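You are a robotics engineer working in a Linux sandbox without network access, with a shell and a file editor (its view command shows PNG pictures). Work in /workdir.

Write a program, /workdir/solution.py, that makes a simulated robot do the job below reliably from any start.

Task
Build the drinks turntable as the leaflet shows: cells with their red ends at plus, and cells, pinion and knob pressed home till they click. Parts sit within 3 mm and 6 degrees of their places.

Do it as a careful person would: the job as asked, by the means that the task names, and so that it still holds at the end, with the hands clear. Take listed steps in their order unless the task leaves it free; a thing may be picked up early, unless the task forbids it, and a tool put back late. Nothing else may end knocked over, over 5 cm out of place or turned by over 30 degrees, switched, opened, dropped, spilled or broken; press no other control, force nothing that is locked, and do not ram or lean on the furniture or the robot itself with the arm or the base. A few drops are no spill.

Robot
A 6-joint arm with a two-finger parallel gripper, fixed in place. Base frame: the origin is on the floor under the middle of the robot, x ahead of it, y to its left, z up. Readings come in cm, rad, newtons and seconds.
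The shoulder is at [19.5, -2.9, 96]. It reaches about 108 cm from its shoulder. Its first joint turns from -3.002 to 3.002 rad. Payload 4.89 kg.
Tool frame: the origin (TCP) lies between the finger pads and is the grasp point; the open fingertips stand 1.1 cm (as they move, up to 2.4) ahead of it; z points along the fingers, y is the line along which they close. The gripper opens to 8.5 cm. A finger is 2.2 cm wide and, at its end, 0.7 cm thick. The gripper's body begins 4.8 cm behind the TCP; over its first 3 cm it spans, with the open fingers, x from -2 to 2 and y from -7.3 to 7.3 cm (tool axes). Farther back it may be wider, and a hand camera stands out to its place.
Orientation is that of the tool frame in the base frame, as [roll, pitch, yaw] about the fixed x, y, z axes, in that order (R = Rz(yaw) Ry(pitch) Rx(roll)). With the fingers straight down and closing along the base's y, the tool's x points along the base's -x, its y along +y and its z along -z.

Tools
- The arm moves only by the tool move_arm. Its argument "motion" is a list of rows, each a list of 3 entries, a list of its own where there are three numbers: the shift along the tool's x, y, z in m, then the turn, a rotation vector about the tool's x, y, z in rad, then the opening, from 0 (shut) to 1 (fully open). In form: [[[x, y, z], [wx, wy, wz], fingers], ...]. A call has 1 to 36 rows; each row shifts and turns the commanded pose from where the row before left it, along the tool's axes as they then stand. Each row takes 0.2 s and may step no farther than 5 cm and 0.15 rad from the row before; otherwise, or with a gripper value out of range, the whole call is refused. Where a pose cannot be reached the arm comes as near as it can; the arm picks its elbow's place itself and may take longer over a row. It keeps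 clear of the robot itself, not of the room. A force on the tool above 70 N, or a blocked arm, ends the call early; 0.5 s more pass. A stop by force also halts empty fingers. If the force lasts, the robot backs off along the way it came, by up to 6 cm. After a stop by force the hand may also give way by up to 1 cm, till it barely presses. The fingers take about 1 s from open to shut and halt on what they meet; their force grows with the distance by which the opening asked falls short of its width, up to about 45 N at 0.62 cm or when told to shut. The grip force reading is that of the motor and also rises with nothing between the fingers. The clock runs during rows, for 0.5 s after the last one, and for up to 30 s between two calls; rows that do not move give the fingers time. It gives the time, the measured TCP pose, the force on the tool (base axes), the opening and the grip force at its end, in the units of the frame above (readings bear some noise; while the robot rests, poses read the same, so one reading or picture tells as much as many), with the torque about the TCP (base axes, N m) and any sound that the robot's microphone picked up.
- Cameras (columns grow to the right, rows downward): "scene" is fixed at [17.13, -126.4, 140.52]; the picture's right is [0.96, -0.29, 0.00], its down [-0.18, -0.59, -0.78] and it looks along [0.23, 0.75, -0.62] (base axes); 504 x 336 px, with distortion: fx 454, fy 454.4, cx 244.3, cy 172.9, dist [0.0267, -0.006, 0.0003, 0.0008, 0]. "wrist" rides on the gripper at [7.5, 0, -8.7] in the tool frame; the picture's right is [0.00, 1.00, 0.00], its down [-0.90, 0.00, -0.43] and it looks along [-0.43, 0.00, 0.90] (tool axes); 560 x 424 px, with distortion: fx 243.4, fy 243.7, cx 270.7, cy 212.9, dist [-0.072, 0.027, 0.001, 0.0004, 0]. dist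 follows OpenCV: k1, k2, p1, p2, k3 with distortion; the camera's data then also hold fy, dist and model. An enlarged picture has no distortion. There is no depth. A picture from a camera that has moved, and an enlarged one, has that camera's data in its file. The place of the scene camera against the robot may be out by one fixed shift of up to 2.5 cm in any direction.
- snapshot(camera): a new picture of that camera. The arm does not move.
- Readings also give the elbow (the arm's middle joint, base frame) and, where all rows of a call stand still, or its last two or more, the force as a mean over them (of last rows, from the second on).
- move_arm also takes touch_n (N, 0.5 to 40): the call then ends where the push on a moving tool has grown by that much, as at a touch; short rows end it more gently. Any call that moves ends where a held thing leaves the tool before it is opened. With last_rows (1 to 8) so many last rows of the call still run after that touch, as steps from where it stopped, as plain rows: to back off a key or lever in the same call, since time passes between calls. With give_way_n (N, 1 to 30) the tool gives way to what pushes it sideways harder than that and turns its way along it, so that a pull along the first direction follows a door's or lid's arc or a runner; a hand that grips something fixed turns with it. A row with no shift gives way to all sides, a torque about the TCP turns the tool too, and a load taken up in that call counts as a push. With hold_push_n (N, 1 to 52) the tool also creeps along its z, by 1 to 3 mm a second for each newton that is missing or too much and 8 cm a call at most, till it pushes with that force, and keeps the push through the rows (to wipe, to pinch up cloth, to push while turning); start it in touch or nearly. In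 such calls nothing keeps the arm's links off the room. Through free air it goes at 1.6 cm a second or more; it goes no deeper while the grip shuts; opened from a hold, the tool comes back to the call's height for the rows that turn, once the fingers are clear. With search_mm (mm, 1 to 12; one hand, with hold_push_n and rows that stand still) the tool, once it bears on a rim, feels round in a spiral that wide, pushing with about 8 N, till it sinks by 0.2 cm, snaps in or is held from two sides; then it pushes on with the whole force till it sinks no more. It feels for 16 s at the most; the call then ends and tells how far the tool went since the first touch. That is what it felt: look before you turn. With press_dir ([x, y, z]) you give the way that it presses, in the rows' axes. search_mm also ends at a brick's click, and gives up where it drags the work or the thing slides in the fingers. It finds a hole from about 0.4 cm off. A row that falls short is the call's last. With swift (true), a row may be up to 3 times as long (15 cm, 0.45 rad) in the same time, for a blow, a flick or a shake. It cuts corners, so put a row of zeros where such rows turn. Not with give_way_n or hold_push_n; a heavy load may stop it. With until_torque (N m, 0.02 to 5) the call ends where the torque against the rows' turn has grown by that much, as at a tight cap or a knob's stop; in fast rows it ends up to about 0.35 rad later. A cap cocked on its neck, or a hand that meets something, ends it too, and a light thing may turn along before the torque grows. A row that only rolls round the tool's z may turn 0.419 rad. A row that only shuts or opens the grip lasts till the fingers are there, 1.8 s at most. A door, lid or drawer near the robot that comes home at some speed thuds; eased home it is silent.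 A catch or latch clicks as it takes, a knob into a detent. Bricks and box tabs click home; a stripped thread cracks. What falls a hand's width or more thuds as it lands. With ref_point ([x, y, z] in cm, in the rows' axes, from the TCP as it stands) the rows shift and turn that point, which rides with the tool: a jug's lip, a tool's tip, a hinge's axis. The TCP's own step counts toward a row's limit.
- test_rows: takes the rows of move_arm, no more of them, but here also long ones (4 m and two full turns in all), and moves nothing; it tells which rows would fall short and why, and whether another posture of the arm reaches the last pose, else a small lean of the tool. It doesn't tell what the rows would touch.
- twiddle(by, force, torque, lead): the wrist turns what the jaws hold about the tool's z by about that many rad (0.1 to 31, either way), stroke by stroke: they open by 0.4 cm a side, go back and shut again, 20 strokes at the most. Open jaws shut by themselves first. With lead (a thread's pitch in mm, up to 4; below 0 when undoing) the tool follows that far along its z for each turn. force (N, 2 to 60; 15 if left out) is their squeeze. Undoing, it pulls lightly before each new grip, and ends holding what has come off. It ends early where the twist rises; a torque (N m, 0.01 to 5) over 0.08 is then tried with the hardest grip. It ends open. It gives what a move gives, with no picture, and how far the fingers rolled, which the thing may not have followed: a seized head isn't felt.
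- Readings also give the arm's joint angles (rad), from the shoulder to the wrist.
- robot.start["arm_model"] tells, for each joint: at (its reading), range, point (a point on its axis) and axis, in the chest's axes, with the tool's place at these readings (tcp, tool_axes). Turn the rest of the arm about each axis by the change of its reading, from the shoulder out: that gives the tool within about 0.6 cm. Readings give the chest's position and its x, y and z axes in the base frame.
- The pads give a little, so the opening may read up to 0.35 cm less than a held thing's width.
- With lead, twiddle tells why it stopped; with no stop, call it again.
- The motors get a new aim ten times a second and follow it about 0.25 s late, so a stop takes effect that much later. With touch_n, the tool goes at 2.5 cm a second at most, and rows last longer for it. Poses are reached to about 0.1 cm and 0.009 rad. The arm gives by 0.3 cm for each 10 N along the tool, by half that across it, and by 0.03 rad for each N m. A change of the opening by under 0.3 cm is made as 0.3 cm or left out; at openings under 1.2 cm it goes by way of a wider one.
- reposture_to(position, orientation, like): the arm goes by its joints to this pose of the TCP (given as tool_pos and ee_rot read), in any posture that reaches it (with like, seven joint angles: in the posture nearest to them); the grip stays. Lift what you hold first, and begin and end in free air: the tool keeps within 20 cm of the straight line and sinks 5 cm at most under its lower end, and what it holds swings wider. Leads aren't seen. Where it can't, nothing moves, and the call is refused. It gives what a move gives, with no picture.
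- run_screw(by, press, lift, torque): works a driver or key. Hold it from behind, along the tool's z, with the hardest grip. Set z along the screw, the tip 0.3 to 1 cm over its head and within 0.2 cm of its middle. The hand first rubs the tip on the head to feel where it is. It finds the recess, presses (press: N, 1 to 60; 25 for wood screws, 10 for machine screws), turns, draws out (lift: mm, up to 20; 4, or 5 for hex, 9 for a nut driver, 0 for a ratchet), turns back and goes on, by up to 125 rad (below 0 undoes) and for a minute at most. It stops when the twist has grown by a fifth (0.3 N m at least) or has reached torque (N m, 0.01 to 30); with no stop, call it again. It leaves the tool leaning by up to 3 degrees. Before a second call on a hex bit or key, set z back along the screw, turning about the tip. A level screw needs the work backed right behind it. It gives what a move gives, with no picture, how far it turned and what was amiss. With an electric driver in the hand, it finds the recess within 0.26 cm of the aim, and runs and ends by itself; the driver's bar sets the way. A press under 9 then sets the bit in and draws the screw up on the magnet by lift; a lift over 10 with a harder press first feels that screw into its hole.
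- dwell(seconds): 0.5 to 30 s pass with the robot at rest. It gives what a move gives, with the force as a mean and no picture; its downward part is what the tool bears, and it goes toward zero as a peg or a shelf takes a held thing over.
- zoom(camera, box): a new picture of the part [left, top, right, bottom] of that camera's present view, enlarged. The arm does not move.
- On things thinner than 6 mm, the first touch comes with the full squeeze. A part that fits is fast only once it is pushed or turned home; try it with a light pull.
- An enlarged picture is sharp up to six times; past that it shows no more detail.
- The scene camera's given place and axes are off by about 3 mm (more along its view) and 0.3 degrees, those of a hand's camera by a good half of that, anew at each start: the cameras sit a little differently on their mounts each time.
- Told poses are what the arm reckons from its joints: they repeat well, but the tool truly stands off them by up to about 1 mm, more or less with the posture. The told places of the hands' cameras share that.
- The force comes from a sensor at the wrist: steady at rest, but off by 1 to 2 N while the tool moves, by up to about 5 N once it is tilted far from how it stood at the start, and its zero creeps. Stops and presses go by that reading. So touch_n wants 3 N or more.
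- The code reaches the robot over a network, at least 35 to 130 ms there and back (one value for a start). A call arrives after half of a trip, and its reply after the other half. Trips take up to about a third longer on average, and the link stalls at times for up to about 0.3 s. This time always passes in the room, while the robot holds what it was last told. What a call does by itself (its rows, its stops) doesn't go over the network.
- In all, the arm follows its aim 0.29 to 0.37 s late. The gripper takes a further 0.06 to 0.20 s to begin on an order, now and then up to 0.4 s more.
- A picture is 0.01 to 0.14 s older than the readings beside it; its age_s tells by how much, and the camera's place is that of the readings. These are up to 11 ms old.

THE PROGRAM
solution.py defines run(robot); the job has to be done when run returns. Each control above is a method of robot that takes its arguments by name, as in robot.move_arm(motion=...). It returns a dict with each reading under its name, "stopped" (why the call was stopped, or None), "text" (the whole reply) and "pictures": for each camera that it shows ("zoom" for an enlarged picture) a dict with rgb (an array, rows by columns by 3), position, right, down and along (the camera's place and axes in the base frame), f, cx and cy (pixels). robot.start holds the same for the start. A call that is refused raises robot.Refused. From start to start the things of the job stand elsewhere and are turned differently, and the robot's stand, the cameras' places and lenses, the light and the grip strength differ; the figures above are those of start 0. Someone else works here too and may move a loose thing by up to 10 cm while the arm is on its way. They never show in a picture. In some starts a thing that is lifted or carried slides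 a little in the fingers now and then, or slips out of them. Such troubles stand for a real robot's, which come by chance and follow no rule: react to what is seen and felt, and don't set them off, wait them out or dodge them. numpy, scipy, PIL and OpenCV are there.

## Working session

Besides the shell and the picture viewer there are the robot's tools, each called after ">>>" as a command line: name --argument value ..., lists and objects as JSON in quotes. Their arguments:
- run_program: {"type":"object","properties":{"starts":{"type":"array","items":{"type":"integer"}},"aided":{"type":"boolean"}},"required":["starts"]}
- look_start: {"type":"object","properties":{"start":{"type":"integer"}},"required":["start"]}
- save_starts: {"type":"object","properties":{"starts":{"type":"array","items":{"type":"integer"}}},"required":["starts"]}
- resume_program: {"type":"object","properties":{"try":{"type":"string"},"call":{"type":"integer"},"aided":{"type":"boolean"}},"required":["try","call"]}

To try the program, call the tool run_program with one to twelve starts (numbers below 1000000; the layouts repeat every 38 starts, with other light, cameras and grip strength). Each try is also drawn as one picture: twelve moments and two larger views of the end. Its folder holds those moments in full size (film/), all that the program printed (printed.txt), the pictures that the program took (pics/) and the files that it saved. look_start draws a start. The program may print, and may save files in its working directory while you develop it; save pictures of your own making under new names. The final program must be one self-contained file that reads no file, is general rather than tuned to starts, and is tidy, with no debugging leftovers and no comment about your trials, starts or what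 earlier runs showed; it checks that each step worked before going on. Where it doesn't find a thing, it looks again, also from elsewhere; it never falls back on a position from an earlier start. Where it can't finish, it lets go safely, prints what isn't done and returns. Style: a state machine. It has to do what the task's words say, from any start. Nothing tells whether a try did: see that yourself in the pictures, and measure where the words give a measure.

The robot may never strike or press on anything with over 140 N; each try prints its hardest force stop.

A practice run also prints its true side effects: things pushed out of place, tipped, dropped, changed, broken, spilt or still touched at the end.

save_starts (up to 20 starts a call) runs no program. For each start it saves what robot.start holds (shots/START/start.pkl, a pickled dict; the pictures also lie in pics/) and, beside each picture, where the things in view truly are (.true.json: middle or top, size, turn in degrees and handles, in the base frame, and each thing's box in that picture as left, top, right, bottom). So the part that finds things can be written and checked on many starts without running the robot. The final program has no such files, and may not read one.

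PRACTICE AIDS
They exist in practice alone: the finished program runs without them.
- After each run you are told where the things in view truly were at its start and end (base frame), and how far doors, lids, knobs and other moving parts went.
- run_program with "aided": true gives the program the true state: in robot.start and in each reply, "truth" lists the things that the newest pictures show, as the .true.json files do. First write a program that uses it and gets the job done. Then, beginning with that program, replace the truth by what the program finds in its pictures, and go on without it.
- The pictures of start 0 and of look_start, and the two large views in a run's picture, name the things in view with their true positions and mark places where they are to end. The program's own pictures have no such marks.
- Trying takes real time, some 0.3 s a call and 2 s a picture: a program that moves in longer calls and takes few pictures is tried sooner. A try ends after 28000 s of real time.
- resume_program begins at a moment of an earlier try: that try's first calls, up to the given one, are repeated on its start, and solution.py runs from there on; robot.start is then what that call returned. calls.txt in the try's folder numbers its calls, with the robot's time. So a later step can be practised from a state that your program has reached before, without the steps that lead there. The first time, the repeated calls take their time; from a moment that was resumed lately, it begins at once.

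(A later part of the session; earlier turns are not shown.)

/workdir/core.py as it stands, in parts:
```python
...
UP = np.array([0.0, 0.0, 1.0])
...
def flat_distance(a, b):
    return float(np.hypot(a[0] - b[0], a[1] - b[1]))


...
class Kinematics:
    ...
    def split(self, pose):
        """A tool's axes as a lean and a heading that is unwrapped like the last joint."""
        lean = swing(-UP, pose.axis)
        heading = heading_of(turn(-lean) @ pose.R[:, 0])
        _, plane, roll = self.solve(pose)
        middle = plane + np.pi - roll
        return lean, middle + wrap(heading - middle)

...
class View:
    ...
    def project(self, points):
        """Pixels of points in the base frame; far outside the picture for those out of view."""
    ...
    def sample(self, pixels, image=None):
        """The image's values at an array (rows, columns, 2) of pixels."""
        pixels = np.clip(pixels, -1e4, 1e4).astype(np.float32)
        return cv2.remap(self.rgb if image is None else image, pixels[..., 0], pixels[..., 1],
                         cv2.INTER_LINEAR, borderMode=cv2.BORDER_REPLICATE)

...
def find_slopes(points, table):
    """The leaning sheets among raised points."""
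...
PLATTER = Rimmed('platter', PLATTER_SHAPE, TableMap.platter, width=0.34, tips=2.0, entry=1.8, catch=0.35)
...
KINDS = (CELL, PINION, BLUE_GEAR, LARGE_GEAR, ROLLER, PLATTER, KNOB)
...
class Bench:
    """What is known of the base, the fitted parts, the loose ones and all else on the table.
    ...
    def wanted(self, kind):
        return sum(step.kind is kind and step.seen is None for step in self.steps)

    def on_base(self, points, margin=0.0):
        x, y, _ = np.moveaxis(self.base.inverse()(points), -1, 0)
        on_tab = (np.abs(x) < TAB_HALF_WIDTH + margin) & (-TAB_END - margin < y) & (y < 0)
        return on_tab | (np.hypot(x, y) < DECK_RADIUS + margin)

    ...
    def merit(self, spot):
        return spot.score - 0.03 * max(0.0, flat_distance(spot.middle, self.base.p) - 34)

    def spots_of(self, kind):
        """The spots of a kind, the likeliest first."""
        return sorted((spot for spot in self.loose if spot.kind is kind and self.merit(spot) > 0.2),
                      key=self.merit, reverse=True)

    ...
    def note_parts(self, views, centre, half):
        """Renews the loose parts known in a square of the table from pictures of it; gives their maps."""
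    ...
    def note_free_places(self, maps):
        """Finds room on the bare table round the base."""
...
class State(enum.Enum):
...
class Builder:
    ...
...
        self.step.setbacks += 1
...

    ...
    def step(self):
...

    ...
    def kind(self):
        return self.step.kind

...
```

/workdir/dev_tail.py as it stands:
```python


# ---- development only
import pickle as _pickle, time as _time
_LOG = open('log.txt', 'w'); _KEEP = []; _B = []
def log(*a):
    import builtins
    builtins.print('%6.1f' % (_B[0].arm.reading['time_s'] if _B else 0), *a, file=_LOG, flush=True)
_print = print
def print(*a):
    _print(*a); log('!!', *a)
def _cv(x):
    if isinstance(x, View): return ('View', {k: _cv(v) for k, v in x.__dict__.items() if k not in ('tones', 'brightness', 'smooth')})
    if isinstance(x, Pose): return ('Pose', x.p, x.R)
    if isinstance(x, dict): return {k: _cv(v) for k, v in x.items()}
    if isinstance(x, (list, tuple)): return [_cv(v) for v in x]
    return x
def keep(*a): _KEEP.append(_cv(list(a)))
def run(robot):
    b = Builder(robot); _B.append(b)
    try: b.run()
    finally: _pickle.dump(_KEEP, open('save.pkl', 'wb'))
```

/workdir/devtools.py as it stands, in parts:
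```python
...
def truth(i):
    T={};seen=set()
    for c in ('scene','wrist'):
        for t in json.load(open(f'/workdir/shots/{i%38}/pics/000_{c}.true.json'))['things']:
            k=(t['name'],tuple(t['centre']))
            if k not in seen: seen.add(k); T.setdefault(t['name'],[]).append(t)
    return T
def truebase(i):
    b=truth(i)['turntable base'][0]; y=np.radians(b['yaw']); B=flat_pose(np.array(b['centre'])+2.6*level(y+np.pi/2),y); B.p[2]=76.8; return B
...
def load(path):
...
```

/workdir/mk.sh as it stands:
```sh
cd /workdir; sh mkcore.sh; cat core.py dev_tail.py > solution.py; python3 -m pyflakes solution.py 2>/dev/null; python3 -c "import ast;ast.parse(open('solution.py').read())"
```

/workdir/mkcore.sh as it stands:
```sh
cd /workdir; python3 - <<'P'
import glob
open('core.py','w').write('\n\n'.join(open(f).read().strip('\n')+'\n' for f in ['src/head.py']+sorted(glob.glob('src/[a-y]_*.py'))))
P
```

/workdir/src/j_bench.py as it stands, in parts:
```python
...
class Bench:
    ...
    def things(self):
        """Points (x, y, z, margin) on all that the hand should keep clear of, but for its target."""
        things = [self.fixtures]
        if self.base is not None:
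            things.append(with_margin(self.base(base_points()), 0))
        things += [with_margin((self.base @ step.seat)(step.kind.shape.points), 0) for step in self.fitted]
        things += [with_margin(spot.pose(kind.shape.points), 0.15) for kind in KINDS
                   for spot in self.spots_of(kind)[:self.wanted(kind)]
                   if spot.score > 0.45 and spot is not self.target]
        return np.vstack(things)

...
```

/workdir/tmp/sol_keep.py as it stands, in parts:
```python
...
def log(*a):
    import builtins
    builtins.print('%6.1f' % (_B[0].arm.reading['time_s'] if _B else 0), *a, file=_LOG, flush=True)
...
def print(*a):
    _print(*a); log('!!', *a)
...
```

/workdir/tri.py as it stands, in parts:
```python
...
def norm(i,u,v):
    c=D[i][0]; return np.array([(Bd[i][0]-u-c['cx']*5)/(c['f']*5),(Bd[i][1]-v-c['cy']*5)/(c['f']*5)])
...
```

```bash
        log('identify', kind.name, spot.middle.round(1), round(spot.score, 2), fit.pose and fit.pose.p.round(2), round(fit.support, 2), fit.count)
        if fit.support < SURE_FIT:
            self.pilot.look_from(spot.middle, distance, swivel, slant=0.45, aside=0.1)
            views.append(self.eyes.enlarged(spot.middle, shape.size + 1.3))
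            fit = fit_loose(views, kind, kind.odd_guesses(ground))
            log('!! odd', kind.name, fit.pose and (fit.pose.p.round(2), fit.pose.axis.round(2)), round(fit.support, 2), fit.count)
        keep('identify', kind.name, views, fit.pose, ground)
        if fit.support < GOOD_FIT or bench.is_fitted(kind, fit.pose(shape.middle)):
            return False
        spot.pose, spot.score = fit.pose, 1.0
        bench.target, self.target_view = spot, views[0]
        return True

    def measure_from_above(self):
        """With the open fingers over the target, sharpens its pose. Tells whether it is still there."""
        spot = self.bench.target
        shape, rough = spot.kind.shape, spot.pose
        view = self.eyes.whole() if spot.kind is PLATTER else self.eyes.enlarged(spot.middle, shape.size + 0.8)
        turns = across(rough.axis) if angle_between(rough.axis, UP) > 0.001 else []
        last = fit_shape([view], shape, rough, freedoms(np.eye(3)[:2], turns), 0.35)
        fit = fit_shape([self.target_view, view], shape, rough.towards(last.pose, 0.5),
                        freedoms(np.eye(3), turns), 0.3)
        log('hover', last.pose.p.round(2), round(last.support, 2), fit.pose.p.round(2), fit.pose.axis.round(3), round(fit.support, 2))
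        keep('hover', spot.kind.name, [self.target_view, view], fit.pose)
        if fit.support < GOOD_FIT or last.support < 0.35:
            return False
        spot.pose = fit.pose
        return True

    def measure_in_hand(self):
        """Renews the part's pose in the fingers, in which it may have slid."""
        kind, held = self.bench.target.kind, self.bench.held
        middle = (self.arm.pose @ held)(kind.shape.middle)
        view = self.eyes.whole() if kind is PLATTER else self.eyes.enlarged(middle, kind.shape.size + 0.6)
        expected, (_, y, z) = view.tool @ held, view.tool.R.T
        fit = Fit(expected, 0.0, 0)
        for pitch, slide in itertools.product((0, 0.15, -0.15, 0.3, -0.3), (0, 0.3, 0.6, -0.3)):
            guess = expected.turned(pitch * y, kind.pads(view.tool)).shifted(slide * z)
            fit = best_fit([fit, kind.fit_in_hand(view, guess)])
            if fit.support > SURE_FIT:
                break
        log('in hand', (view.tool.inverse() @ fit.pose).p.round(3), (view.tool.inverse() @ fit.pose).axis.round(3), 'was', held.p.round(3), round(fit.support, 2), fit.count)
        keep('hand', kind.name, view, fit.pose, expected)
        if fit.support < 0.45:
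            raise Setback('it does not show in the fingers as it should')
        self.bench.held = view.tool.inverse() @ fit.pose

    # ------------------------------------------------------------ the fitted parts

    def seat_view(self, step, base):
        """A picture of a step's seat, with its poses in the base's frame."""
        shape = step.kind.shape
        return self.eyes.enlarged(base(step.seat(shape.middle)), shape.size + 0.6).seen_from(base)

    def seat_views(self, steps):
        """For each of the steps, pictures of its seat; None where the deck is not where it was."""
        bench, kind = self.bench, steps[0].kind
        if kind in (PLATTER, KNOB):
            self.sight_tab()
            middle = bench.base(steps[0].seat(kind.shape.middle))
            self.pilot.look_from(middle, max(23, 3.2 * kind.shape.radius), aside=0.1)
            return [[self.seat_view(steps[0], bench.base)]]
        if self.sight_marks() is None:
            return None
        from_above = [self.seat_view(step, bench.base) for step in steps]
        self.pilot.look_from(bench.base.p, 23, slant=0.35)
        fit = refit_marks(self.eyes.enlarged(bench.base.p, 7.8), bench.base)
        log('slanted', (fit.pose.p - bench.base.p).round(2), round(fit.support, 2))
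        base = fit.pose if fit.support > 0.4 else bench.base
        return [[view, self.seat_view(step, base)] for step, view in zip(steps, from_above)]


def pose_at_seat(step, views):
    """The pose, in the base's frame, in which the views show a step's part at its seat, or None."""
    kind, free = step.kind, freedoms(np.eye(3), across(step.seat.axis))
    lifts = (0, 0.7 * kind.catch) if kind.clicks else (0,)
    fit = best_fit(fit_shape(views, kind.shape, step.seat.shifted(lift * UP), free, 0.25) for lift in lifts)
    log('seated', kind.name, fit.pose.p.round(2), 'miss %.2f tilt %.1f' % (np.linalg.norm(fit.pose(kind.shape.middle) - step.seat(kind.shape.middle)), np.degrees(angle_between(fit.pose.axis, step.seat.axis))), round(fit.support, 2), fit.count)
    keep('seated', kind.name, views, fit.pose, step.seat)
    return fit.pose if fit.support > SURE_FIT and kind.right_way_round(views[0], fit.pose) else None
E
cat > src/m_builder.py <<'E'
# ---------------------------------------------------------------- the job

FEELING_FORCE = 6.0
FIRM_FORCE = 14.0
GRIPPED_FORCE = 25.0
PRESSING_FORCE = 55.0
MOST_SETBACKS = 14


class State(enum.Enum):
    FIND_BASE = enum.auto()
    CALIBRATE = enum.auto()
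    SURVEY = enum.auto()
    FIND_PART = enum.auto()
    INSPECT = enum.auto()
    GRASP = enum.auto()
    CARRY = enum.auto()
    INSERT = enum.auto()
    PRESS = enum.auto()
    CHECK = enum.auto()
    SET_DOWN = enum.auto()
    RECOVER = enum.auto()
    GIVE_UP = enum.auto()
    FINISH = enum.auto()
    DONE = enum.auto()


class Builder:
    """The state machine. Each state is a method that returns the next state.

    A Setback, or a call that the robot refuses, leads to RECOVER from any state.
    """

    def __init__(self, robot):
        self.robot = robot
        self.arm = Arm(robot)
        self.bench = Bench()
        self.pilot = Pilot(self.arm, Eyes(robot, self.arm), self.bench)
        self.lookout = Lookout(robot, self.pilot)
        self.calibrated = False
        self.inspected = False
        self.surveys = 0
        self.grip = None

    def run(self):
        state = State.FIND_BASE
        while state is not State.DONE:
            log('state', state.name)
            try:
                state = getattr(self, state.name.lower())()
            except (Setback, self.robot.Refused) as trouble:
                state = self.retry(State.RECOVER, trouble)
        missing = [step.kind.name for step in self.bench.steps if step.seen is None]
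        print('Not fitted: ' + ', '.join(missing) if missing else 'The turntable is built.')

    def retry(self, state, why):
        """Counts a setback and gives the state in which to try again, unless there have been too many."""
        print(f'{self.kind.name}: {why}')
        self.step.setbacks += 1
        if self.step.setbacks <= MOST_SETBACKS:
            return state
        return State.GIVE_UP if self.step.setbacks <= MOST_SETBACKS + 3 else State.DONE

    @property
    def step(self):
        """The first step of the leaflet that is not done."""
        return next((step for step in self.bench.steps if step.seen is None), self.bench.steps[-1])

    @property
    def kind(self):
        return self.step.kind

    @property
    def seat(self):
        return self.bench.base @ self.step.seat

    # ------------------------------------------------------------ finding

    def find_base(self):
        if not self.lookout.find_base():
            return self.retry(State.FIND_BASE, 'the base is nowhere to be seen')
        return State.CHECK if self.calibrated else State.CALIBRATE

    def calibrate(self):
        self.calibrated = self.lookout.calibrate()
        return State.SURVEY if self.calibrated else self.retry(State.FIND_BASE, 'the views of the base disagree')

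    def survey(self):
        self.surveys += 1
        self.lookout.survey(self.surveys - 1)
        return State.FIND_PART

    def find_part(self):
        bench, swivel = self.bench, (0, 1.2, -1.2)[self.step.setbacks // 2 % 3]
        for _ in range(6):
            spot = bench.next_spot(self.kind)
            if spot is None:
                break
            bench.tried.append(spot)
            if self.lookout.identify(spot, swivel):
                bench.tried.pop()
                deck_shows = not bench.on_base(bench.target.middle, PLATTER_SHAPE.radius - 1)
                return State.INSPECT if self.kind is PLATTER and deck_shows else State.GRASP
        return self.retry(State.SURVEY, 'it is not where it was looked for')

    def inspect(self):
        """Looks at all the fitted parts once more before the platter covers them."""
        steps = self.bench.fitted
        pictures = self.lookout.seat_views(steps)
        if pictures is None:
            return self.retry(State.FIND_BASE, 'the base is not where it was')
        for step, views in zip(steps, pictures):
            pose = pose_at_seat(step, views)
            if pose is None or not step.fits(pose):
                step.seen, step.clicked = None, False
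        self.inspected = self.kind is PLATTER
        return State.GRASP if self.inspected else self.retry(State.CHECK, 'it has left its seat')

    # ------------------------------------------------------------ fitting

    def grasp(self):
        arm, bench, kind = self.arm, self.bench, self.kind
        grasp = self.pilot.grasp_for_seat(self.seat) if kind is not PLATTER or self.inspected else None
        ready, self.inspected = grasp is not None, False
        self.grip = grasp = grasp or self.pilot.grasp_for_table()
        if grasp is None:
            bench.tried.append(bench.target)
            return self.retry(State.FIND_PART, 'there is no room or reach to take it')
        arm.width = grasp.opening
        self.pilot.travel(grasp.tool.shifted(3 * UP))
        rough = bench.target.pose
        if not self.lookout.measure_from_above():
            return self.retry(State.FIND_PART, 'it no longer lies where it was seen')
        part = bench.target.pose
        self.take(grasp.tool.turned(swing(rough.axis, part.axis), rough.p).shifted(part.p - rough.p))
        return State.CARRY if ready else self.retry(State.SET_DOWN, 'it cannot be seated from where it lay')

    def take(self, tool):
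        """Feels down to the tool pose, shuts the fingers on the target and lifts it a little."""
        arm, bench, kind = self.arm, self.bench, self.kind
        on_floor = kind is PLATTER
        arm.close_in(tool, 2.9, 2.0)
        touched = arm.feel_down(arm.pose.p[2] - tool.p[2] + 0.5 * on_floor)
        log('down', touched, (arm.pose.p - tool.p).round(2))
        if touched and arm.pose.p[2] > tool.p[2] + 0.3:
            raise Setback('the fingers met something on their way down')
        if touched and not on_floor:
            arm.nudge(0.12 * UP)
        arm.set_fingers(0)
        log('grip', arm.opening, arm.reading['grip_force'])
        if not self.grip.holds(arm.opening):
            raise Setback(f'the fingers shut to {arm.opening:.1f} cm')
        bench.held = kind.held_by(arm.pose, bench.target.pose)
        if not bench.on_base(bench.target.middle, kind.shape.radius):
            bench.free.append((bench.ground(bench.target.middle), kind.shape.size))
        arm.rise(1.5, step=0.3)

    def carry(self):
        if self.kind is PLATTER:
            self.lookout.measure_in_hand()
        for looked_again in (False, True):
            _, place = self.pilot.best_place(self.kind, self.bench.held, self.seat, self.arm.aim)
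            if place is None:
                return self.retry(State.SET_DOWN, 'there is no room or reach to seat it as it is held')
            self.pilot.travel(place.shifted((self.kind.entry + (3.0 if self.kind is KNOB else 1.0)) * UP))
            if self.kind is PLATTER or self.lookout.confirm_base(self.step) or looked_again:
                return State.INSERT
            if not self.lookout.sight_base():
                break
        return self.retry(State.SET_DOWN, 'the base is not where it was')

    def insert(self):
        """Lowers the part by feel; where it is stopped short, tries again a little to the side."""
        arm, bench, step, kind = self.arm, self.bench, self.step, self.kind
        self.lookout.measure_in_hand()
        place = kind.aligned(arm.aim.R, bench.held, self.seat)
        if np.isinf(self.pilot.strain(bench.things(), Hand(kind.width + 0.5), place, 0)):
            return self.retry(State.SET_DOWN, 'it has slid too far in the fingers')
        mate = bench.steps[bench.steps.index(step) - 1]
        if kind.shape.teeth and mate.kind.shape.teeth:
            spin = meshing_turn(kind.shape, place @ bench.held, mate.kind.shape, bench.base @ mate.seen)
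            place = place.turned(spin * UP, self.seat.p)
        arm.move(place.shifted((kind.entry + 0.9) * UP), step=1)
        clicks = arm.clicks

        def limit(gap):
            if gap > kind.catch or not kind.clicks:
                return FEELING_FORCE
            return FIRM_FORCE if arm.clicks > clicks else GRIPPED_FORCE

        for number, shift in enumerate([np.zeros(3)] + [0.13 * level(heading) for heading in headings(5)]):
            spin = 0.05 * number if kind.shape.teeth else 0
            arm.close_in(place.turned(spin * UP, self.seat.p).shifted(shift), kind.entry + 0.75, kind.entry + 0.15)
            log('entry', (arm.pose.p - place.p).round(2), place.axis.round(2))
            gap = arm.push_down(place.p[2], limit)
            log('inserted' if gap < kind.catch else '!! blocked', round(gap, 2), arm.clicks > clicks)
            if gap < kind.catch:
                step.clicked = arm.clicks > clicks
                self.let_go(0.8)
                return State.PRESS if kind.clicks and not step.clicked else State.CHECK
        raise Setback(f'it stops {gap:.1f} cm above its seat')

    def let_go(self, room):
        self.arm.set_fingers(max(self.grip.width + room, 1.3))
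        self.bench.note_let_go(self.arm.pose)
        self.arm.rise(3)

    def press(self):
        """Presses the part home with the shut fingertips."""
        arm, kind = self.arm, self.kind
        height = kind.shape.radius if isinstance(kind, Lying) else kind.shape.top
        tool = self.pilot.best_press(self.seat.p + height * UP)
        if tool is None:
            return self.retry(State.FIND_PART, 'there is no room or reach to press it')
        arm.width = 0
        self.pilot.travel(tool.shifted(2.5 * UP))
        arm.set_fingers(0)
        arm.close_in(tool, 2.0, kind.catch + 0.3)
        clicks = arm.clicks
        gap = arm.push_down(tool.p[2], lambda _: FIRM_FORCE if arm.clicks > clicks else PRESSING_FORCE)
        self.step.clicked = arm.clicks > clicks or abs(gap) < 0.2
        log('pressed', round(gap, 2), arm.clicks > clicks)
        arm.rise(3)
        return State.CHECK

    def check(self):
        """Looks whether the part of this step sits in its seat."""
        bench, step = self.bench, self.step
        pictures = self.lookout.seat_views([step])
        if pictures is None:
            return self.retry(State.FIND_BASE, 'the base is not where it was')
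        pose = pose_at_seat(step, pictures[0])
        if pose and step.fits(pose) and (step.clicked or not step.kind.clicks):
            bench.note_fitted(step, pose)
            return State.FINISH if len(bench.fitted) == len(bench.steps) else State.FIND_PART
        if pose and step.kind.clicks and step.fits(pose, step.kind.catch) and step.setbacks % 4 < 3:
            return self.retry(State.PRESS, 'it has not clicked home')
        step.clicked = False
        return self.retry(State.FIND_PART, 'it is not in its seat')

    # ------------------------------------------------------------ setbacks and the end

    def set_down(self):
        """Lays the held part on the table, to take it afresh."""
        arm, bench = self.arm, self.bench
        rest = self.pilot.best_rest() if self.step.setbacks <= MOST_SETBACKS + 1 else None
        if rest:
            self.pilot.travel(rest.shifted(2.5 * UP))
        log('set down', rest and (rest.p.round(1), rest.axis.round(2)))
        arm.feel_down(arm.pose.p[2] - self.pilot.hand().hang(arm.pose.R) - bench.table + 0.5)
        self.let_go(1.3)
        if self.step.setbacks > MOST_SETBACKS:
            return State.FINISH
        return State.FIND_PART if self.lookout.sight_base() else State.FIND_BASE

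    def free_hand(self):
        """Finds out whether the fingers still hold the part, opens them if not, and backs off."""
        arm, bench = self.arm, self.bench
        arm.set_fingers(arm.width)
        if bench.held is not None and not self.grip.holds(arm.opening):
            bench.note_let_go(arm.pose)
        if bench.held is None:
            arm.set_fingers(max(arm.opening + 0.8, 1.3))
        arm.rise(2 if bench.held else 3.5)

    def recover(self):
        self.free_hand()
        target = self.bench.target
        if self.bench.held is not None:
            again = self.kind is not PLATTER and self.step.setbacks % 3 > 0 and self.grip.width == self.kind.width
            return State.CARRY if again else State.SET_DOWN
        if not self.calibrated:
            return State.FIND_BASE
        return State.CHECK if target and self.bench.on_base(target.middle) else State.FIND_PART

    def give_up(self):
        self.free_hand()
        return State.FINISH if self.bench.held is None else State.SET_DOWN

    def finish(self):
        self.arm.move(self.arm.aim.at_height(max(self.arm.aim.p[2], self.bench.table + 25)))
        return State.DONE


def run(robot):
    Builder(robot).run()
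E
python3 - <<'P'
s=open('/workdir/src/i_parts.py').read()
s=s.replace('''    def misfit(self, axis):''','''    def likeliest(self, ground, views):
        """A first guess at the pose of a part that the views show at a point of the ground."""
        return self.guesses(ground)[0]

    def misfit(self, axis):''',1)
s=s.replace('''    def sections(self):
        return [0, 0.7''','''    def likeliest(self, ground, views):
        return max(self.guesses(ground), key=lambda pose: sum(max(redness_ahead(v, pose), 0) for v in views))

    def sections(self):
        return [0, 0.7''',1)
open('/workdir/src/i_parts.py','w').write(s)
P
sh mk.sh; wc solution.py
```

```text
runs/022_start11/log.txt- 200.1    gap 0.10 [-0.4  0.7  9.4] 2
runs/022_start11/log.txt- 201.2    gap 0.10 [ 0.9  0.6 13. ] 2
runs/022_start11/log.txt- 202.3    gap 0.09 [ 0.9  1.1 16.5] 2
runs/022_start11/log.txt- 203.3    gap 0.00 [ 0.7  2.  18.7] 2
runs/022_start11/log.txt- 204.4    gap -0.18 [-0.9  1.2 20.8] 2
runs/022_start11/log.txt- 205.5    gap -0.24 [-2.   2.7 22.3] 3
runs/022_start11/log.txt: 206.6 inserted -0.24 True
--
runs/022_start12/log.txt- 217.9    gap 0.14 [-0.4  0.4  4.3] 2
runs/022_start12/log.txt- 219.1    gap 0.13 [0.6 0.8 8.6] 2
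runs/022_start12/log.txt- 220.3    gap 0.13 [-1.8  0.5 11.3] 2
runs/022_start12/log.txt- 221.5    gap 0.12 [-0.8  1.  15.2] 2
runs/022_start12/log.txt- 222.7    gap -0.13 [-1.1  0.9 16.1] 2
runs/022_start12/log.txt- 223.9    gap -0.23 [-2.9 -1.  18.4] 3
runs/022_start12/log.txt: 225.1 inserted -0.23 True
--
runs/022_start12/log.txt- 598.5 in hand [-0.019  8.625  4.916] [-0.004  0.054 -0.999] was [0.062 8.739 4.668] 0.86 295
runs/022_start12/log.txt- 604.6 in hand [2.000e-03 8.531e+00 5.126e+00] [-0.002  0.083 -0.997] was [-0.019  8.625  4.916] 0.82 320
runs/022_start12/log.txt- 611.1 entry [-0.   -0.01  2.  ] [ 0.04  0.07 -1.  ]
runs/022_start12/log.txt- 625.5    gap -0.05 [-0.5 -0.2  3.4] 3
runs/022_start12/log.txt- 626.7    gap -0.19 [-1.4 -0.8  4.9] 3
runs/022_start12/log.txt- 627.9    gap -0.21 [-3.1 -1.8  7.7] 3
runs/022_start12/log.txt: 629.1 inserted -0.21 False
--
runs/022_start3/log.txt- 563.7 in hand [0.374 8.604 4.959] [ 0.     0.061 -0.998] was [0.097 8.713 4.688] 0.78 281
runs/022_start3/log.txt- 569.8 in hand [0.36  8.483 5.237] [-0.002  0.09  -0.996] was [0.374 8.604 4.959] 0.81 312
runs/022_start3/log.txt- 575.7 entry [0.   0.02 1.9 ] [ 0.09 -0.   -1.  ]
runs/022_start3/log.txt- 589.2    gap -0.17 [-0.4  0.2  2.1] 3
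runs/022_start3/log.txt- 590.3    gap -0.27 [-0.2  0.2  4.1] 3
runs/022_start3/log.txt- 591.5    gap -0.33 [-0.9  0.5  6.2] 3
runs/022_start3/log.txt: 592.6 inserted -0.33 False
--
runs/022_start5/log.txt- 211.9    gap 0.13 [-0.9  0.7  8.8] 2
runs/022_start5/log.txt- 213.0    gap 0.13 [ 0.2  0.5 12.1] 2
runs/022_start5/log.txt- 214.2    gap 0.12 [-2.7  3.1 16.9] 2
runs/022_start5/log.txt- 215.4    gap 0.06 [-2.1  0.2 19.1] 2
runs/022_start5/log.txt- 216.5    gap -0.15 [-1.2  1.6 20.4] 2
runs/022_start5/log.txt- 217.7    gap -0.23 [-3.1  3.7 25.1] 3
runs/022_start5/log.txt: 218.9 inserted -0.23 True
  2325  12255 105823 solution.py
```

```bash
cd /workdir && python3 - <<'P'
s=open('src/m_builder.py').read()
s=s.replace('''        self.grip = None

    def run''','''        self.grip = None
        self.fit_to_seat = False

    def run''')
s=s.replace('''        ready, self.inspected = grasp is not None, False
''','''        self.fit_to_seat, self.inspected = grasp is not None, False
''')
s=s.replace('''        return State.CARRY if ready else self.retry(State.SET_DOWN, 'it cannot be seated from where it lay')''','''        return State.CARRY if self.fit_to_seat else self.retry(State.SET_DOWN, 'it has to be laid down anew')''')
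s=s.replace('''self.kind is not PLATTER and self.step.setbacks % 3 > 0 and self.grip.width == self.kind.width''','''self.fit_to_seat and self.kind is not PLATTER and self.step.setbacks % 3 > 0''')
open('src/m_builder.py','w').write(s)
P
sh mk.sh
cat > t_bench.py <<'E'
from devtools import *
import core,glob,time
core.log=lambda *a:None; core.keep=lambda *a:None
ims=[]
for d in sorted(glob.glob('runs/02[02]_start*'),key=lambda d:int(d.split('start')[1])):
    i=int(d.split('start')[1]); K=load(d+'/save.pkl')
    sv=[k for k in K if k[0]=='survey'][0]; views,raised=sv[2],sv[3]
    b=Bench(); b.base=truebase(i); b.slopes=find_slopes(raised,74.)
    t=time.time(); maps=b.note_parts(views,b.base.p-2.8*UP,46); b.note_free_places(maps); t=time.time()-t
    T=truth(i); names={'cell':'battery cell','pinion':'brass pinion','blue gear':'blue gear','large gear':'large gear','roller':'orange roller','platter':'turntable platter','knob':'speed knob'}
    out=[]
    for k in KINDS:
        s=''
        for sp in b.spots_of(k)[:b.wanted(k)+2]:
            dd=min([flat_distance(sp.middle,x['centre']) for x in T.get(names[k.name],[])]+[99])
            s+=' %.2f%s'%(b.merit(sp),'' if dd<1.5 else ('B' if b.on_base(sp.middle) else '?'))
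        out.append(k.name[:4]+s)
    print(i,'%.1fs'%t,len(b.free),'|'.join(out))
    P=maps[0].points; im=sum(m.view.sample(m.view.project(P)).astype(float)*m.seen[...,None] for m in maps)/np.maximum(sum(m.seen.astype(float) for m in maps),1)[...,None]
    im=np.ascontiguousarray(im.astype(np.uint8))
    for p,r in b.free:
        u=((p-P[0,0])[:2]/0.2)[::-1].astype(int); cv2.circle(im,(int(u[0]),int(u[1])),int(min(r,5)/0.2/2),(0,255,0),1)
    ims.append(im)
from PIL import Image
ims=ims[:12]
Image.fromarray(np.vstack([np.hstack(ims[k:k+4]) for k in (0,4,8)])).save('tmp/free.png')
E
python3 t_bench.py
```

```text
1 5.1s 57 cell 0.79 0.75|pini 0.86|blue 0.90|larg 0.90 0.34? 0.27?|roll 0.75 0.74 0.74 0.69|plat 0.76|knob 0.92 0.34?
2 4.7s 68 cell 0.88 0.83 0.27?|pini 0.69 0.30?|blue 0.86 0.30?|larg 0.87 0.30? 0.25?|roll 0.80 0.79 0.77 0.77|plat 0.71 0.28B|knob 0.94 0.39? 0.30?
3 4.2s 68 cell 0.87 0.83 0.28?|pini 0.84|blue 0.63 0.47? 0.36?|larg 0.82 0.26?|roll 0.80 0.78 0.76 0.75|plat 0.80|knob 0.94 0.40? 0.31?
4 4.6s 51 cell 0.88 0.67 0.29?|pini 0.86 0.36? 0.30?|blue 0.73 0.25?|larg 0.72 0.39? 0.35?|roll 0.81 0.80 0.79 0.77|plat 0.81 0.27B|knob 0.68 0.32?
5 4.5s 74 cell 0.89 0.82|pini 0.63|blue 0.79 0.37? 0.32?|larg 0.81 0.27? 0.26?|roll 0.83 0.83 0.81 0.78|plat 0.72 0.27B|knob 0.90 0.37? 0.31?
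6 4.3s 63 cell 0.87 0.86|pini 0.64|blue 0.88 0.31?|larg 0.82 0.40? 0.31?|roll 0.73 0.72 0.66 0.63|plat 0.74 0.26B|knob 0.80 0.33? 0.33?
7 4.6s 62 cell 0.87 0.81 0.26?|pini 0.59|blue 0.82 0.34? 0.31?|larg 0.83 0.28? 0.27?|roll 0.80 0.80 0.79 0.77|plat 0.71 0.27B|knob 0.92 0.39? 0.29?
8 4.3s 76 cell 0.87 0.84 0.25?|pini 0.50|blue 0.78 0.30?|larg 0.73 0.30? 0.20?|roll 0.81 0.80 0.79 0.79|plat 0.69 0.28B|knob 0.95 0.29? 0.23?
9 4.9s 70 cell 0.90 0.85 0.25?|pini 0.48 0.29? 0.27?|blue 0.80 0.26?|larg 0.85 0.40? 0.37?|roll 0.82 0.81 0.80 0.80|plat 0.72 0.26B|knob 0.94 0.61? 0.43?
10 4.4s 68 cell 0.89 0.82|pini 0.68|blue 0.90 0.35? 0.29?|larg 0.61 0.27? 0.27?|roll 0.72 0.71 0.69 0.62|plat 0.73|knob 0.91 0.30? 0.27?
11 4.8s 61 cell 0.90 0.87 0.25?|pini 0.88|blue 0.62 0.42?|larg 0.85 0.47? 0.40?|roll 0.79 0.74 0.73 0.73|plat 0.81|knob 0.85 0.32? 0.29?
12 4.2s 54 cell 0.86 0.76|pini 0.70|blue 0.61|larg 0.86 0.32?|roll 0.82 0.81 0.80 0.80|plat 0.74 0.27B|knob 0.92 0.42? 0.35?
13 4.2s 64 cell 0.81 0.78|pini 0.80 0.25?|blue 0.82 0.41? 0.32?|larg 0.81 0.48? 0.31?|roll 0.81 0.80 0.80 0.76|plat 0.71 0.26B|knob 0.92 0.29?
14 4.1s 62 cell 0.82 0.77 0.30?|pini 0.63|blue 0.82 0.36? 0.31?|larg 0.81|roll 0.81 0.80 0.80 0.80|plat 0.76 0.26B|knob 0.92 0.28?
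15 4.2s 64 cell 0.84 0.84 0.27? 0.25?|pini 0.81|blue 0.70 0.31? 0.28?|larg 0.84 0.36? 0.32?|roll 0.78 0.77 0.77 0.76|plat 0.75|knob 0.88 0.36? 0.30?
17 4.1s 54 cell 0.90 0.84 0.30? 0.27?|pini 0.59|blue 0.74 0.33?|larg 0.78 0.44? 0.31?|roll 0.77 0.77 0.77 0.77|plat 0.70 0.25B|knob 0.92 0.27? 0.27?
```

View /workdir/tmp/free.png

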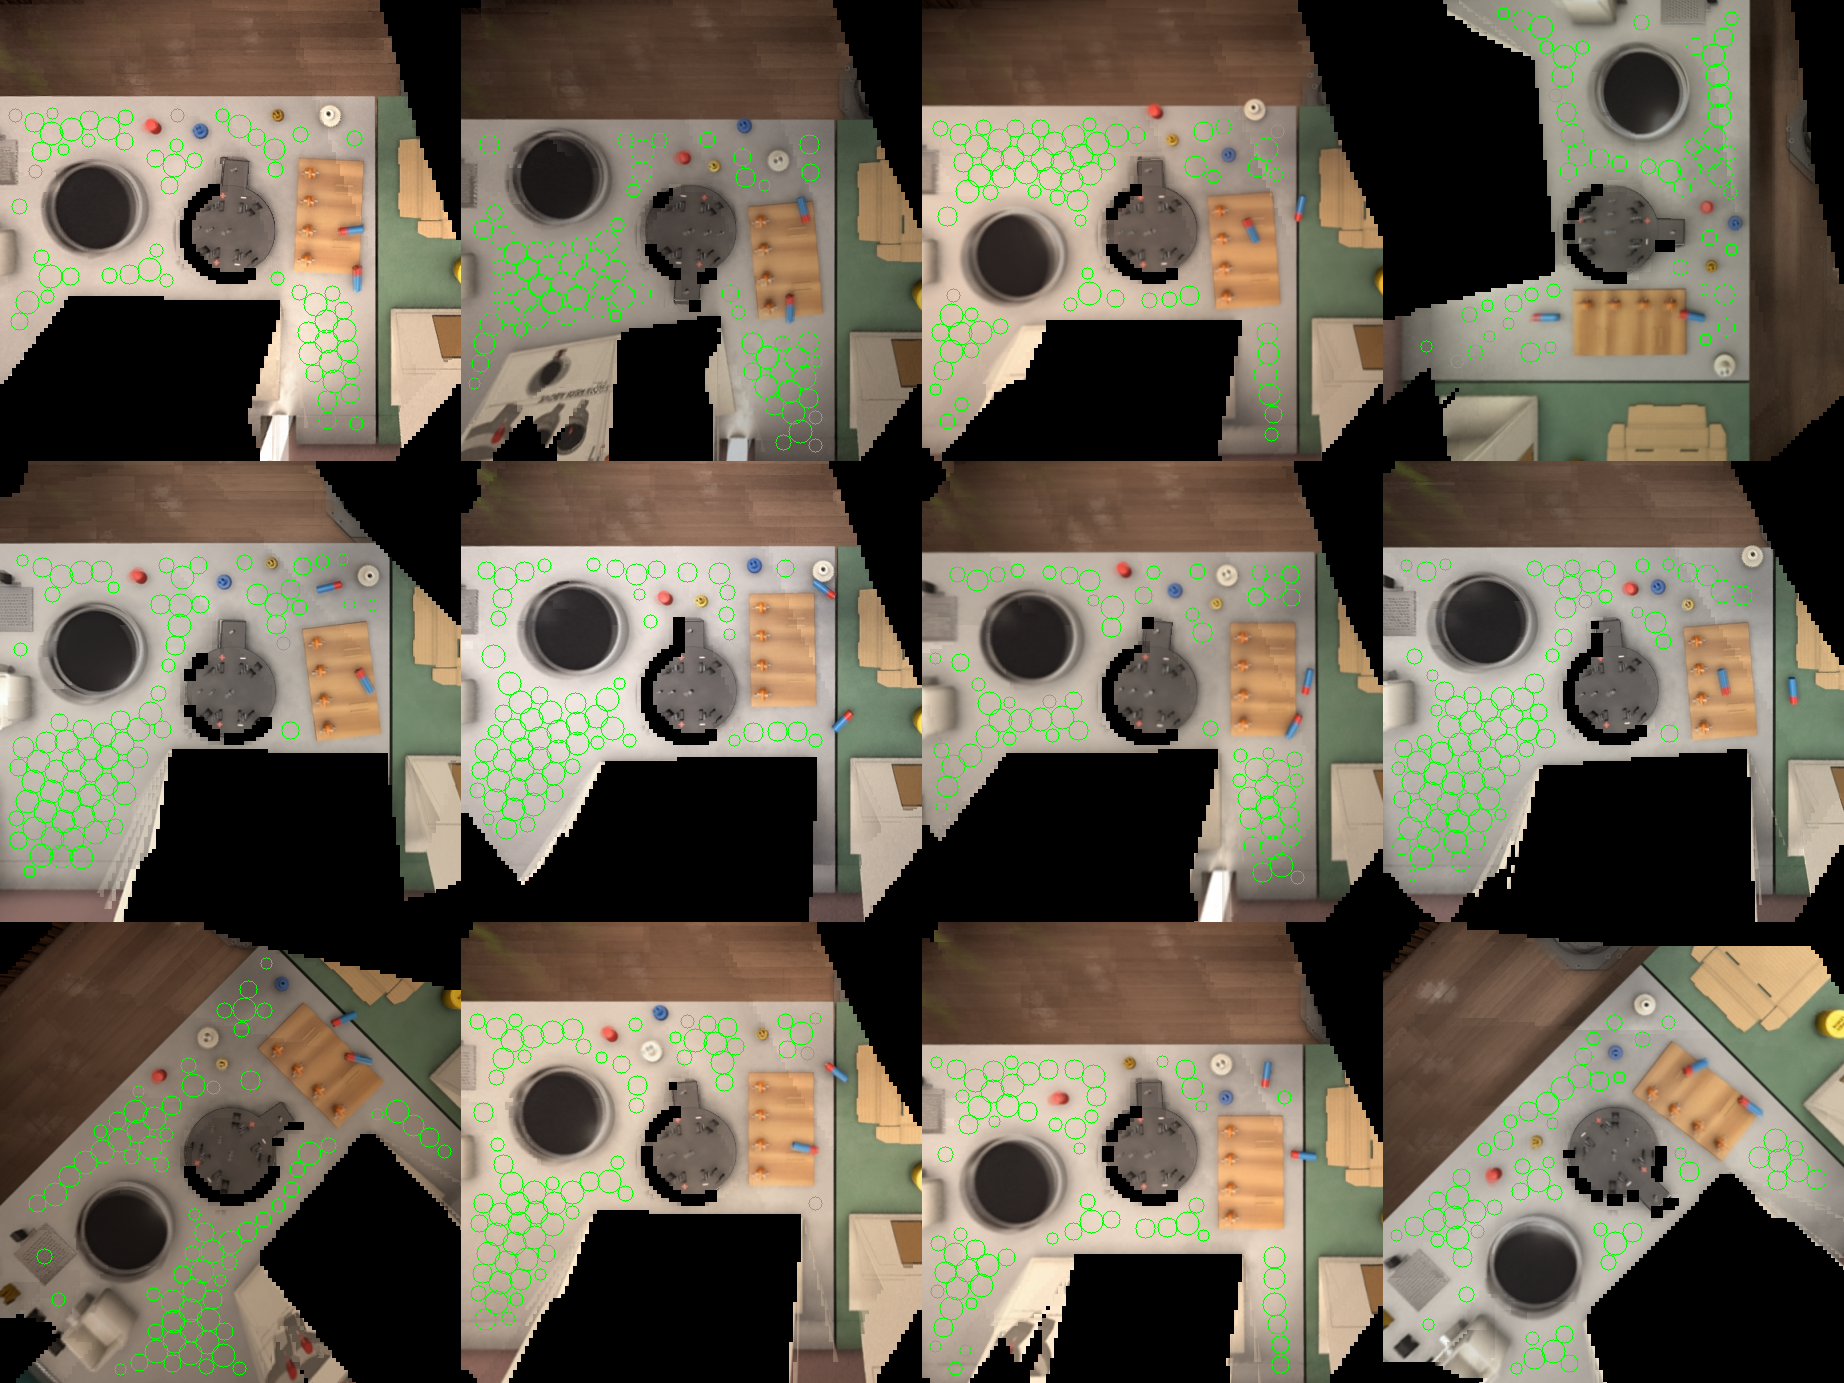

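```bash
cd /workdir && sed -i 's/if spot.score > 0.45 and spot is not self.target/if spot.score > 0.4 and spot is not self.target/' src/j_bench.py && sh mk.sh && cat > summ.py <<'E'
import sys,glob,re,numpy as np
num=lambda s:np.array([float(x) for x in re.findall(r'-?\d+\.?\d*(?:e[-+]\d+)?',s)])
for d in sorted(glob.glob(f'runs/{sys.argv[1]}_start*'),key=lambda d:int(d.split('start')[1])):
    try: L=open(d+'/log.txt').read().splitlines()
    except OSError: print('==',d,'no log'); continue
    out=[]; kind=''
    for l in L:
        w=l.split()
        if len(w)<2: continue
        if w[1]=='identify': kind=w[2]
        if '!!' in l and 'is built' not in l: out.append(l.strip())
        if w[1]=='in':
            br=re.findall(r'\[(.*?)\]',l); p,a,was=map(num,br[:3]); sup=float(w[-2])
            if np.linalg.norm(p-was)>(0.55 if kind=='platter' else 0.25) or sup<0.62 or sorted(abs(a))[1]>(0.11 if kind=='platter' else 0.12): out.append(f'{w[0]} {kind} hand d={(p-was).round(2)} ax={a} sup={sup}')
        if w[1]=='seated':
            m=re.search(r'miss (\S+) tilt (\S+) (\S+)',l)
            if float(m[1])>0.22 or float(m[2])>3.5 or float(m[3])<0.78: out.append(l.strip())
        if w[1]=='confirm' and (float(w[-2])<0.6 or np.abs(num(re.findall(r'\[(.*?)\]',l)[0])).max()>0.17): out.append(kind+' '+l.strip())
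        if w[1]=='hover':
            m=re.findall(r'\] (\d\.\d+)',l)
            if float(m[-1])<0.68 or float(m[0])<0.48: out.append(kind+' '+l.strip())
        if w[1]=='grasp' and float(w[2])>1.8: out.append(kind+' '+l.strip())
        if w[1]=='calibrated' and float(w[-1])>0.6: out.append(l.strip())
        if w[1] in('pressed','set'): out.append(l.strip())
        if w[1]=='slanted' and float(w[-1])<0.4: out.append(l.strip())
    print('==',d.split('/')[1], L[-1].strip()[:70])
    for o in out[:int(sys.argv[2]) if len(sys.argv)>2 else 14]: print('   ',o[:150])
E
```

```text
(no output)
```

>>> run_program --starts '[6,7,13,14]'

```text
start 6: the program ran to its end; ended at 713 s after 541 calls; force stops 0; side effects: none; picture: runs/023_start6/film.png
truly, at the start (base frame, cm): turntable base middle [51.5, -73.2, 76.4], turned -90.0 degrees; large gear middle [30.3, -46.9, 75.2], turned -101.0 degrees; blue gear middle [29.1, -60.6, 75.0], turned 53.0 degrees; orange roller middle [37.6, -59.1, 75.5], turned -179.0 degrees; orange roller middle [43.1, -59.0, 75.5], turned 1.0 degrees; orange roller middle [48.8, -58.9, 75.5], turned -179.0 degrees; orange roller middle [54.4, -58.8, 75.5], turned -179.0 degrees; turntable platter middle [42.0, -94.8, 75.6], turned -169.0 degrees; brass pinion middle [36.2, -71.1, 75.0], turned 152.0 degrees; speed knob middle [35.8, -78.1, 75.0], turned -83.0 degrees; battery cell middle [33.9, -46.6, 74.7], turned 53.0 degrees; battery cell middle [59.8, -43.1, 74.7], turned 134.0 degrees; leaflet middle [76.9, -20.5, 87.3], turned -90.0 degrees; yellow tin middle [59.5, -26.5, 75.3], turned -90.0 degrees; purple flask middle [59.5, -13.0, 75.3], turned 0.0 degrees; carton right side middle [51.6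, -24.1, 74.1], turned to 0.0 degrees (shut 90.0, open 0.0)
truly, at the end (base frame, cm): turntable base middle [51.5, -73.2, 76.4], turned -90.0 degrees; turntable platter middle [54.1, -73.3, 79.4], turned -179.0 degrees; speed knob middle [42.1, -73.2, 77.8], turned -38.0 degrees; parts board middle [45.8, -55.0, 74.3], turned -89.0 degrees; leaflet middle [77.4, -70.2, 87.3], turned -89.0 degrees
truly, parts that move: carton right side turns from 90 (shut) to 0 (open) degrees: 0 at the start, 0 to 0 on the way, 0 at the end; carton inner wall turns from 90 (shut) to 0 (open) degrees: 0 at the start, 0 to 0 on the way, 0 at the end; carton wall top turns from 90 (shut) to 0 (open) degrees: 0 at the start, 0 to 0 on the way, 0 at the end; carton right front ear turns from 90 (shut) to 0 (open) degrees: 0 at the start, 0 to 0 on the way, 0 at the end; carton front wall turns from 90 (shut) to 0 (open) degrees: -0 at the start, -0 to -0 on the way, -0 at the end; carton left front ear turns from 90 (shut) to 0 (open) degrees: 0 at the start, 0 to 0 on the way, 0 at the end
cell: it has to be laid down anew
The turntable is built.

start 7: the program ran to its end; ended at 676 s after 517 calls; force stops 0; side effects: none; picture: runs/023_start7/film.png
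truly, at the start (base frame, cm): turntable base middle [50.4, -71.8, 76.4], turned -96.0 degrees; large gear middle [30.0, -57.0, 75.2], turned 8.0 degrees; blue gear middle [32.9, -67.4, 75.0], turned -127.0 degrees; orange roller middle [42.2, -54.0, 75.5], turned -180.0 degrees; orange roller middle [47.6, -54.0, 75.5], turned 0.0 degrees; orange roller middle [53.4, -54.0, 75.5], turned -180.0 degrees; orange roller middle [59.0, -54.0, 75.5], turned -180.0 degrees; turntable platter middle [42.4, -94.6, 75.6], turned -179.0 degrees; brass pinion middle [35.5, -59.1, 75.0], turned -180.0 degrees; speed knob middle [29.1, -77.3, 75.0], turned -71.0 degrees; battery cell middle [50.9, -41.1, 74.7], turned -13.0 degrees; battery cell middle [59.4, -44.0, 75.2], turned 151.0 degrees; leaflet middle [76.9, -15.5, 87.3], turned -90.0 degrees; purple flask middle [59.5, -8.0, 75.3], turned 0.0 degrees; yellow tin middle [59.5, -21.5, 75.3], turned -90.0 degrees; carton right back ear middle [51.5, -9.9, 74.1], turned to 0.0 degrees (shut 90.0, open 0.0)
truly, at the end (base frame, cm): turntable base middle [50.4, -71.8, 76.4], turned -96.0 degrees; turntable platter middle [52.9, -72.1, 79.4], turned 171.0 degrees; speed knob middle [41.0, -70.9, 77.8], turned -12.0 degrees; leaflet middle [74.8, -79.7, 87.3], turned -89.0 degrees; parts board middle [50.6, -50.0, 74.3], turned -90.0 degrees
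truly, parts that move: carton right back ear turns from 90 (shut) to 0 (open) degrees: 0 at the start, 0 to 0 on the way, 0 at the end; carton inner wall turns from 90 (shut) to 0 (open) degrees: 0 at the start, 0 to 0 on the way, 0 at the end; carton wall top turns from 90 (shut) to 0 (open) degrees: 0 at the start, 0 to 0 on the way, 0 at the end; carton front wall turns from 90 (shut) to 0 (open) degrees: -0 at the start, -0 to -0 on the way, -0 at the end; carton right front ear turns from 90 (shut) to 0 (open) degrees: 0 at the start, 0 to 0 on the way, 0 at the end; carton left front ear turns from 90 (shut) to 0 (open) degrees: 0 at the start, 0 to 0 on the way, 0 at the end
The turntable is built.

start 13: the program ran to its end; ended at 715 s after 566 calls; force stops 0; side effects: none; picture: runs/023_start13/film.png
truly, at the start (base frame, cm): turntable base middle [48.9, -54.5, 76.4], turned -90.0 degrees; large gear middle [30.4, -35.4, 75.2], turned -26.0 degrees; blue gear middle [32.6, -58.0, 75.0], turned -163.0 degrees; orange roller middle [42.2, -39.0, 75.5], turned -180.0 degrees; orange roller middle [47.6, -39.0, 75.5], turned 0.0 degrees; orange roller middle [53.4, -39.0, 75.5], turned -180.0 degrees; orange roller middle [59.0, -39.0, 75.5], turned -180.0 degrees; turntable platter middle [53.6, -81.2, 75.6], turned -16.0 degrees; brass pinion middle [29.9, -45.6, 75.0], turned 87.0 degrees; speed knob middle [38.6, -68.4, 75.0], turned 18.0 degrees; battery cell middle [43.0, -43.4, 74.7], turned 2.0 degrees; battery cell middle [51.3, -25.7, 74.7], turned 46.0 degrees; parts board middle [50.5, -35.0, 74.3], turned -90.0 degrees; carton inner wall middle [41.5, -17.9, 74.1], turned to 0.0 degrees (shut 90.0, open 0.0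); carton wall top middle [41.5, -15.7, 74.1], turned to 0.0 degrees (shut 90.0, open 0.0); carton right front ear middle [51.5, -13.6, 74.1], turned to 0.0 degrees (shut 90.0, open 0.0)
truly, at the end (base frame, cm): turntable base middle [51.2, -61.3, 76.4], turned -90.0 degrees; turntable platter middle [53.9, -61.4, 79.4], turned -16.0 degrees; speed knob middle [41.8, -61.3, 77.8], turned 64.0 degrees; leaflet middle [76.6, -65.7, 87.3], turned -90.0 degrees; parts board middle [50.4, -35.0, 74.3], turned -90.0 degrees; snow screen middle [37.2, -100.5, 75.1], turned -90.0 degrees; snow drawer middle [55.0, -100.5, 76.6], turned -90.0 degrees
truly, parts that move: carton inner wall turns from 90 (shut) to 0 (open) degrees: 0 at the start, 0 to 0 on the way, 0 at the end; carton wall top turns from 90 (shut) to 0 (open) degrees: 0 at the start, 0 to 0 on the way, 0 at the end; carton right front ear turns from 90 (shut) to 0 (open) degrees: 0 at the start, 0 to 0 on the way, 0 at the end; carton front wall turns from 90 (shut) to 0 (open) degrees: -0 at the start, -0 to -0 on the way, -0 at the end; carton left front ear turns from 90 (shut) to 0 (open) degrees: 0 at the start, 0 to 0 on the way, 0 at the end
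cell: the base is not where it was
cell: it is not in its seat
The turntable is built.

start 14: the program ran to its end; ended at 662 s after 509 calls; force stops 0; side effects: none; picture: runs/023_start14/film.png
truly, at the start (base frame, cm): turntable base middle [50.3, -61.8, 76.4], turned -100.0 degrees; large gear middle [35.4, -39.7, 75.2], turned 108.0 degrees; blue gear middle [34.2, -64.2, 75.0], turned -178.0 degrees; orange roller middle [44.3, -44.4, 75.5], turned 179.0 degrees; orange roller middle [49.7, -44.5, 75.5], turned -1.0 degrees; orange roller middle [55.5, -44.7, 75.5], turned 179.0 degrees; orange roller middle [61.1, -44.8, 75.5], turned 179.0 degrees; turntable platter middle [39.4, -86.3, 75.6], turned 13.0 degrees; brass pinion middle [33.9, -49.2, 75.0], turned -13.0 degrees; speed knob middle [29.3, -70.9, 75.0], turned 34.0 degrees; battery cell middle [50.9, -40.0, 75.2], turned -11.0 degrees; battery cell middle [68.0, -33.2, 74.7], turned 13.0 degrees; parts board middle [52.7, -40.6, 74.3], turned -91.0 degrees; carton right front ear middle [51.5, -18.6, 74.1], turned to 0.0 degrees (shut 90.0, open 0.0); carton inner wall middle [41.5, -22.9, 74.1], turned to 0.0 degrees (shut 90.0, open 0.0); carton wall top middle [41.5, -20.7, 74.1], turned to 0.0 degrees (shut 90.0, open 0.0)
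truly, at the end (base frame, cm): turntable base middle [50.3, -61.8, 76.4], turned -100.0 degrees; turntable platter middle [53.0, -62.3, 79.4], turned 11.0 degrees; speed knob middle [41.1, -60.2, 77.8], turned 94.0 degrees; parts board middle [52.9, -40.6, 74.3], turned -91.0 degrees; leaflet middle [76.3, -64.8, 87.3], turned -88.0 degrees
truly, parts that move: carton right front ear turns from 90 (shut) to 0 (open) degrees: 0 at the start, 0 to 0 on the way, 0 at the end; carton inner wall turns from 90 (shut) to 0 (open) degrees: 0 at the start, 0 to 0 on the way, 0 at the end; carton wall top turns from 90 (shut) to 0 (open) degrees: 0 at the start, 0 to 0 on the way, 0 at the end; carton front wall turns from 90 (shut) to 0 (open) degrees: -0 at the start, -0 to -0 on the way, -0 at the end; carton left front ear turns from 90 (shut) to 0 (open) degrees: 0 at the start, 0 to 0 on the way, 0 at the end
The turntable is built.
```

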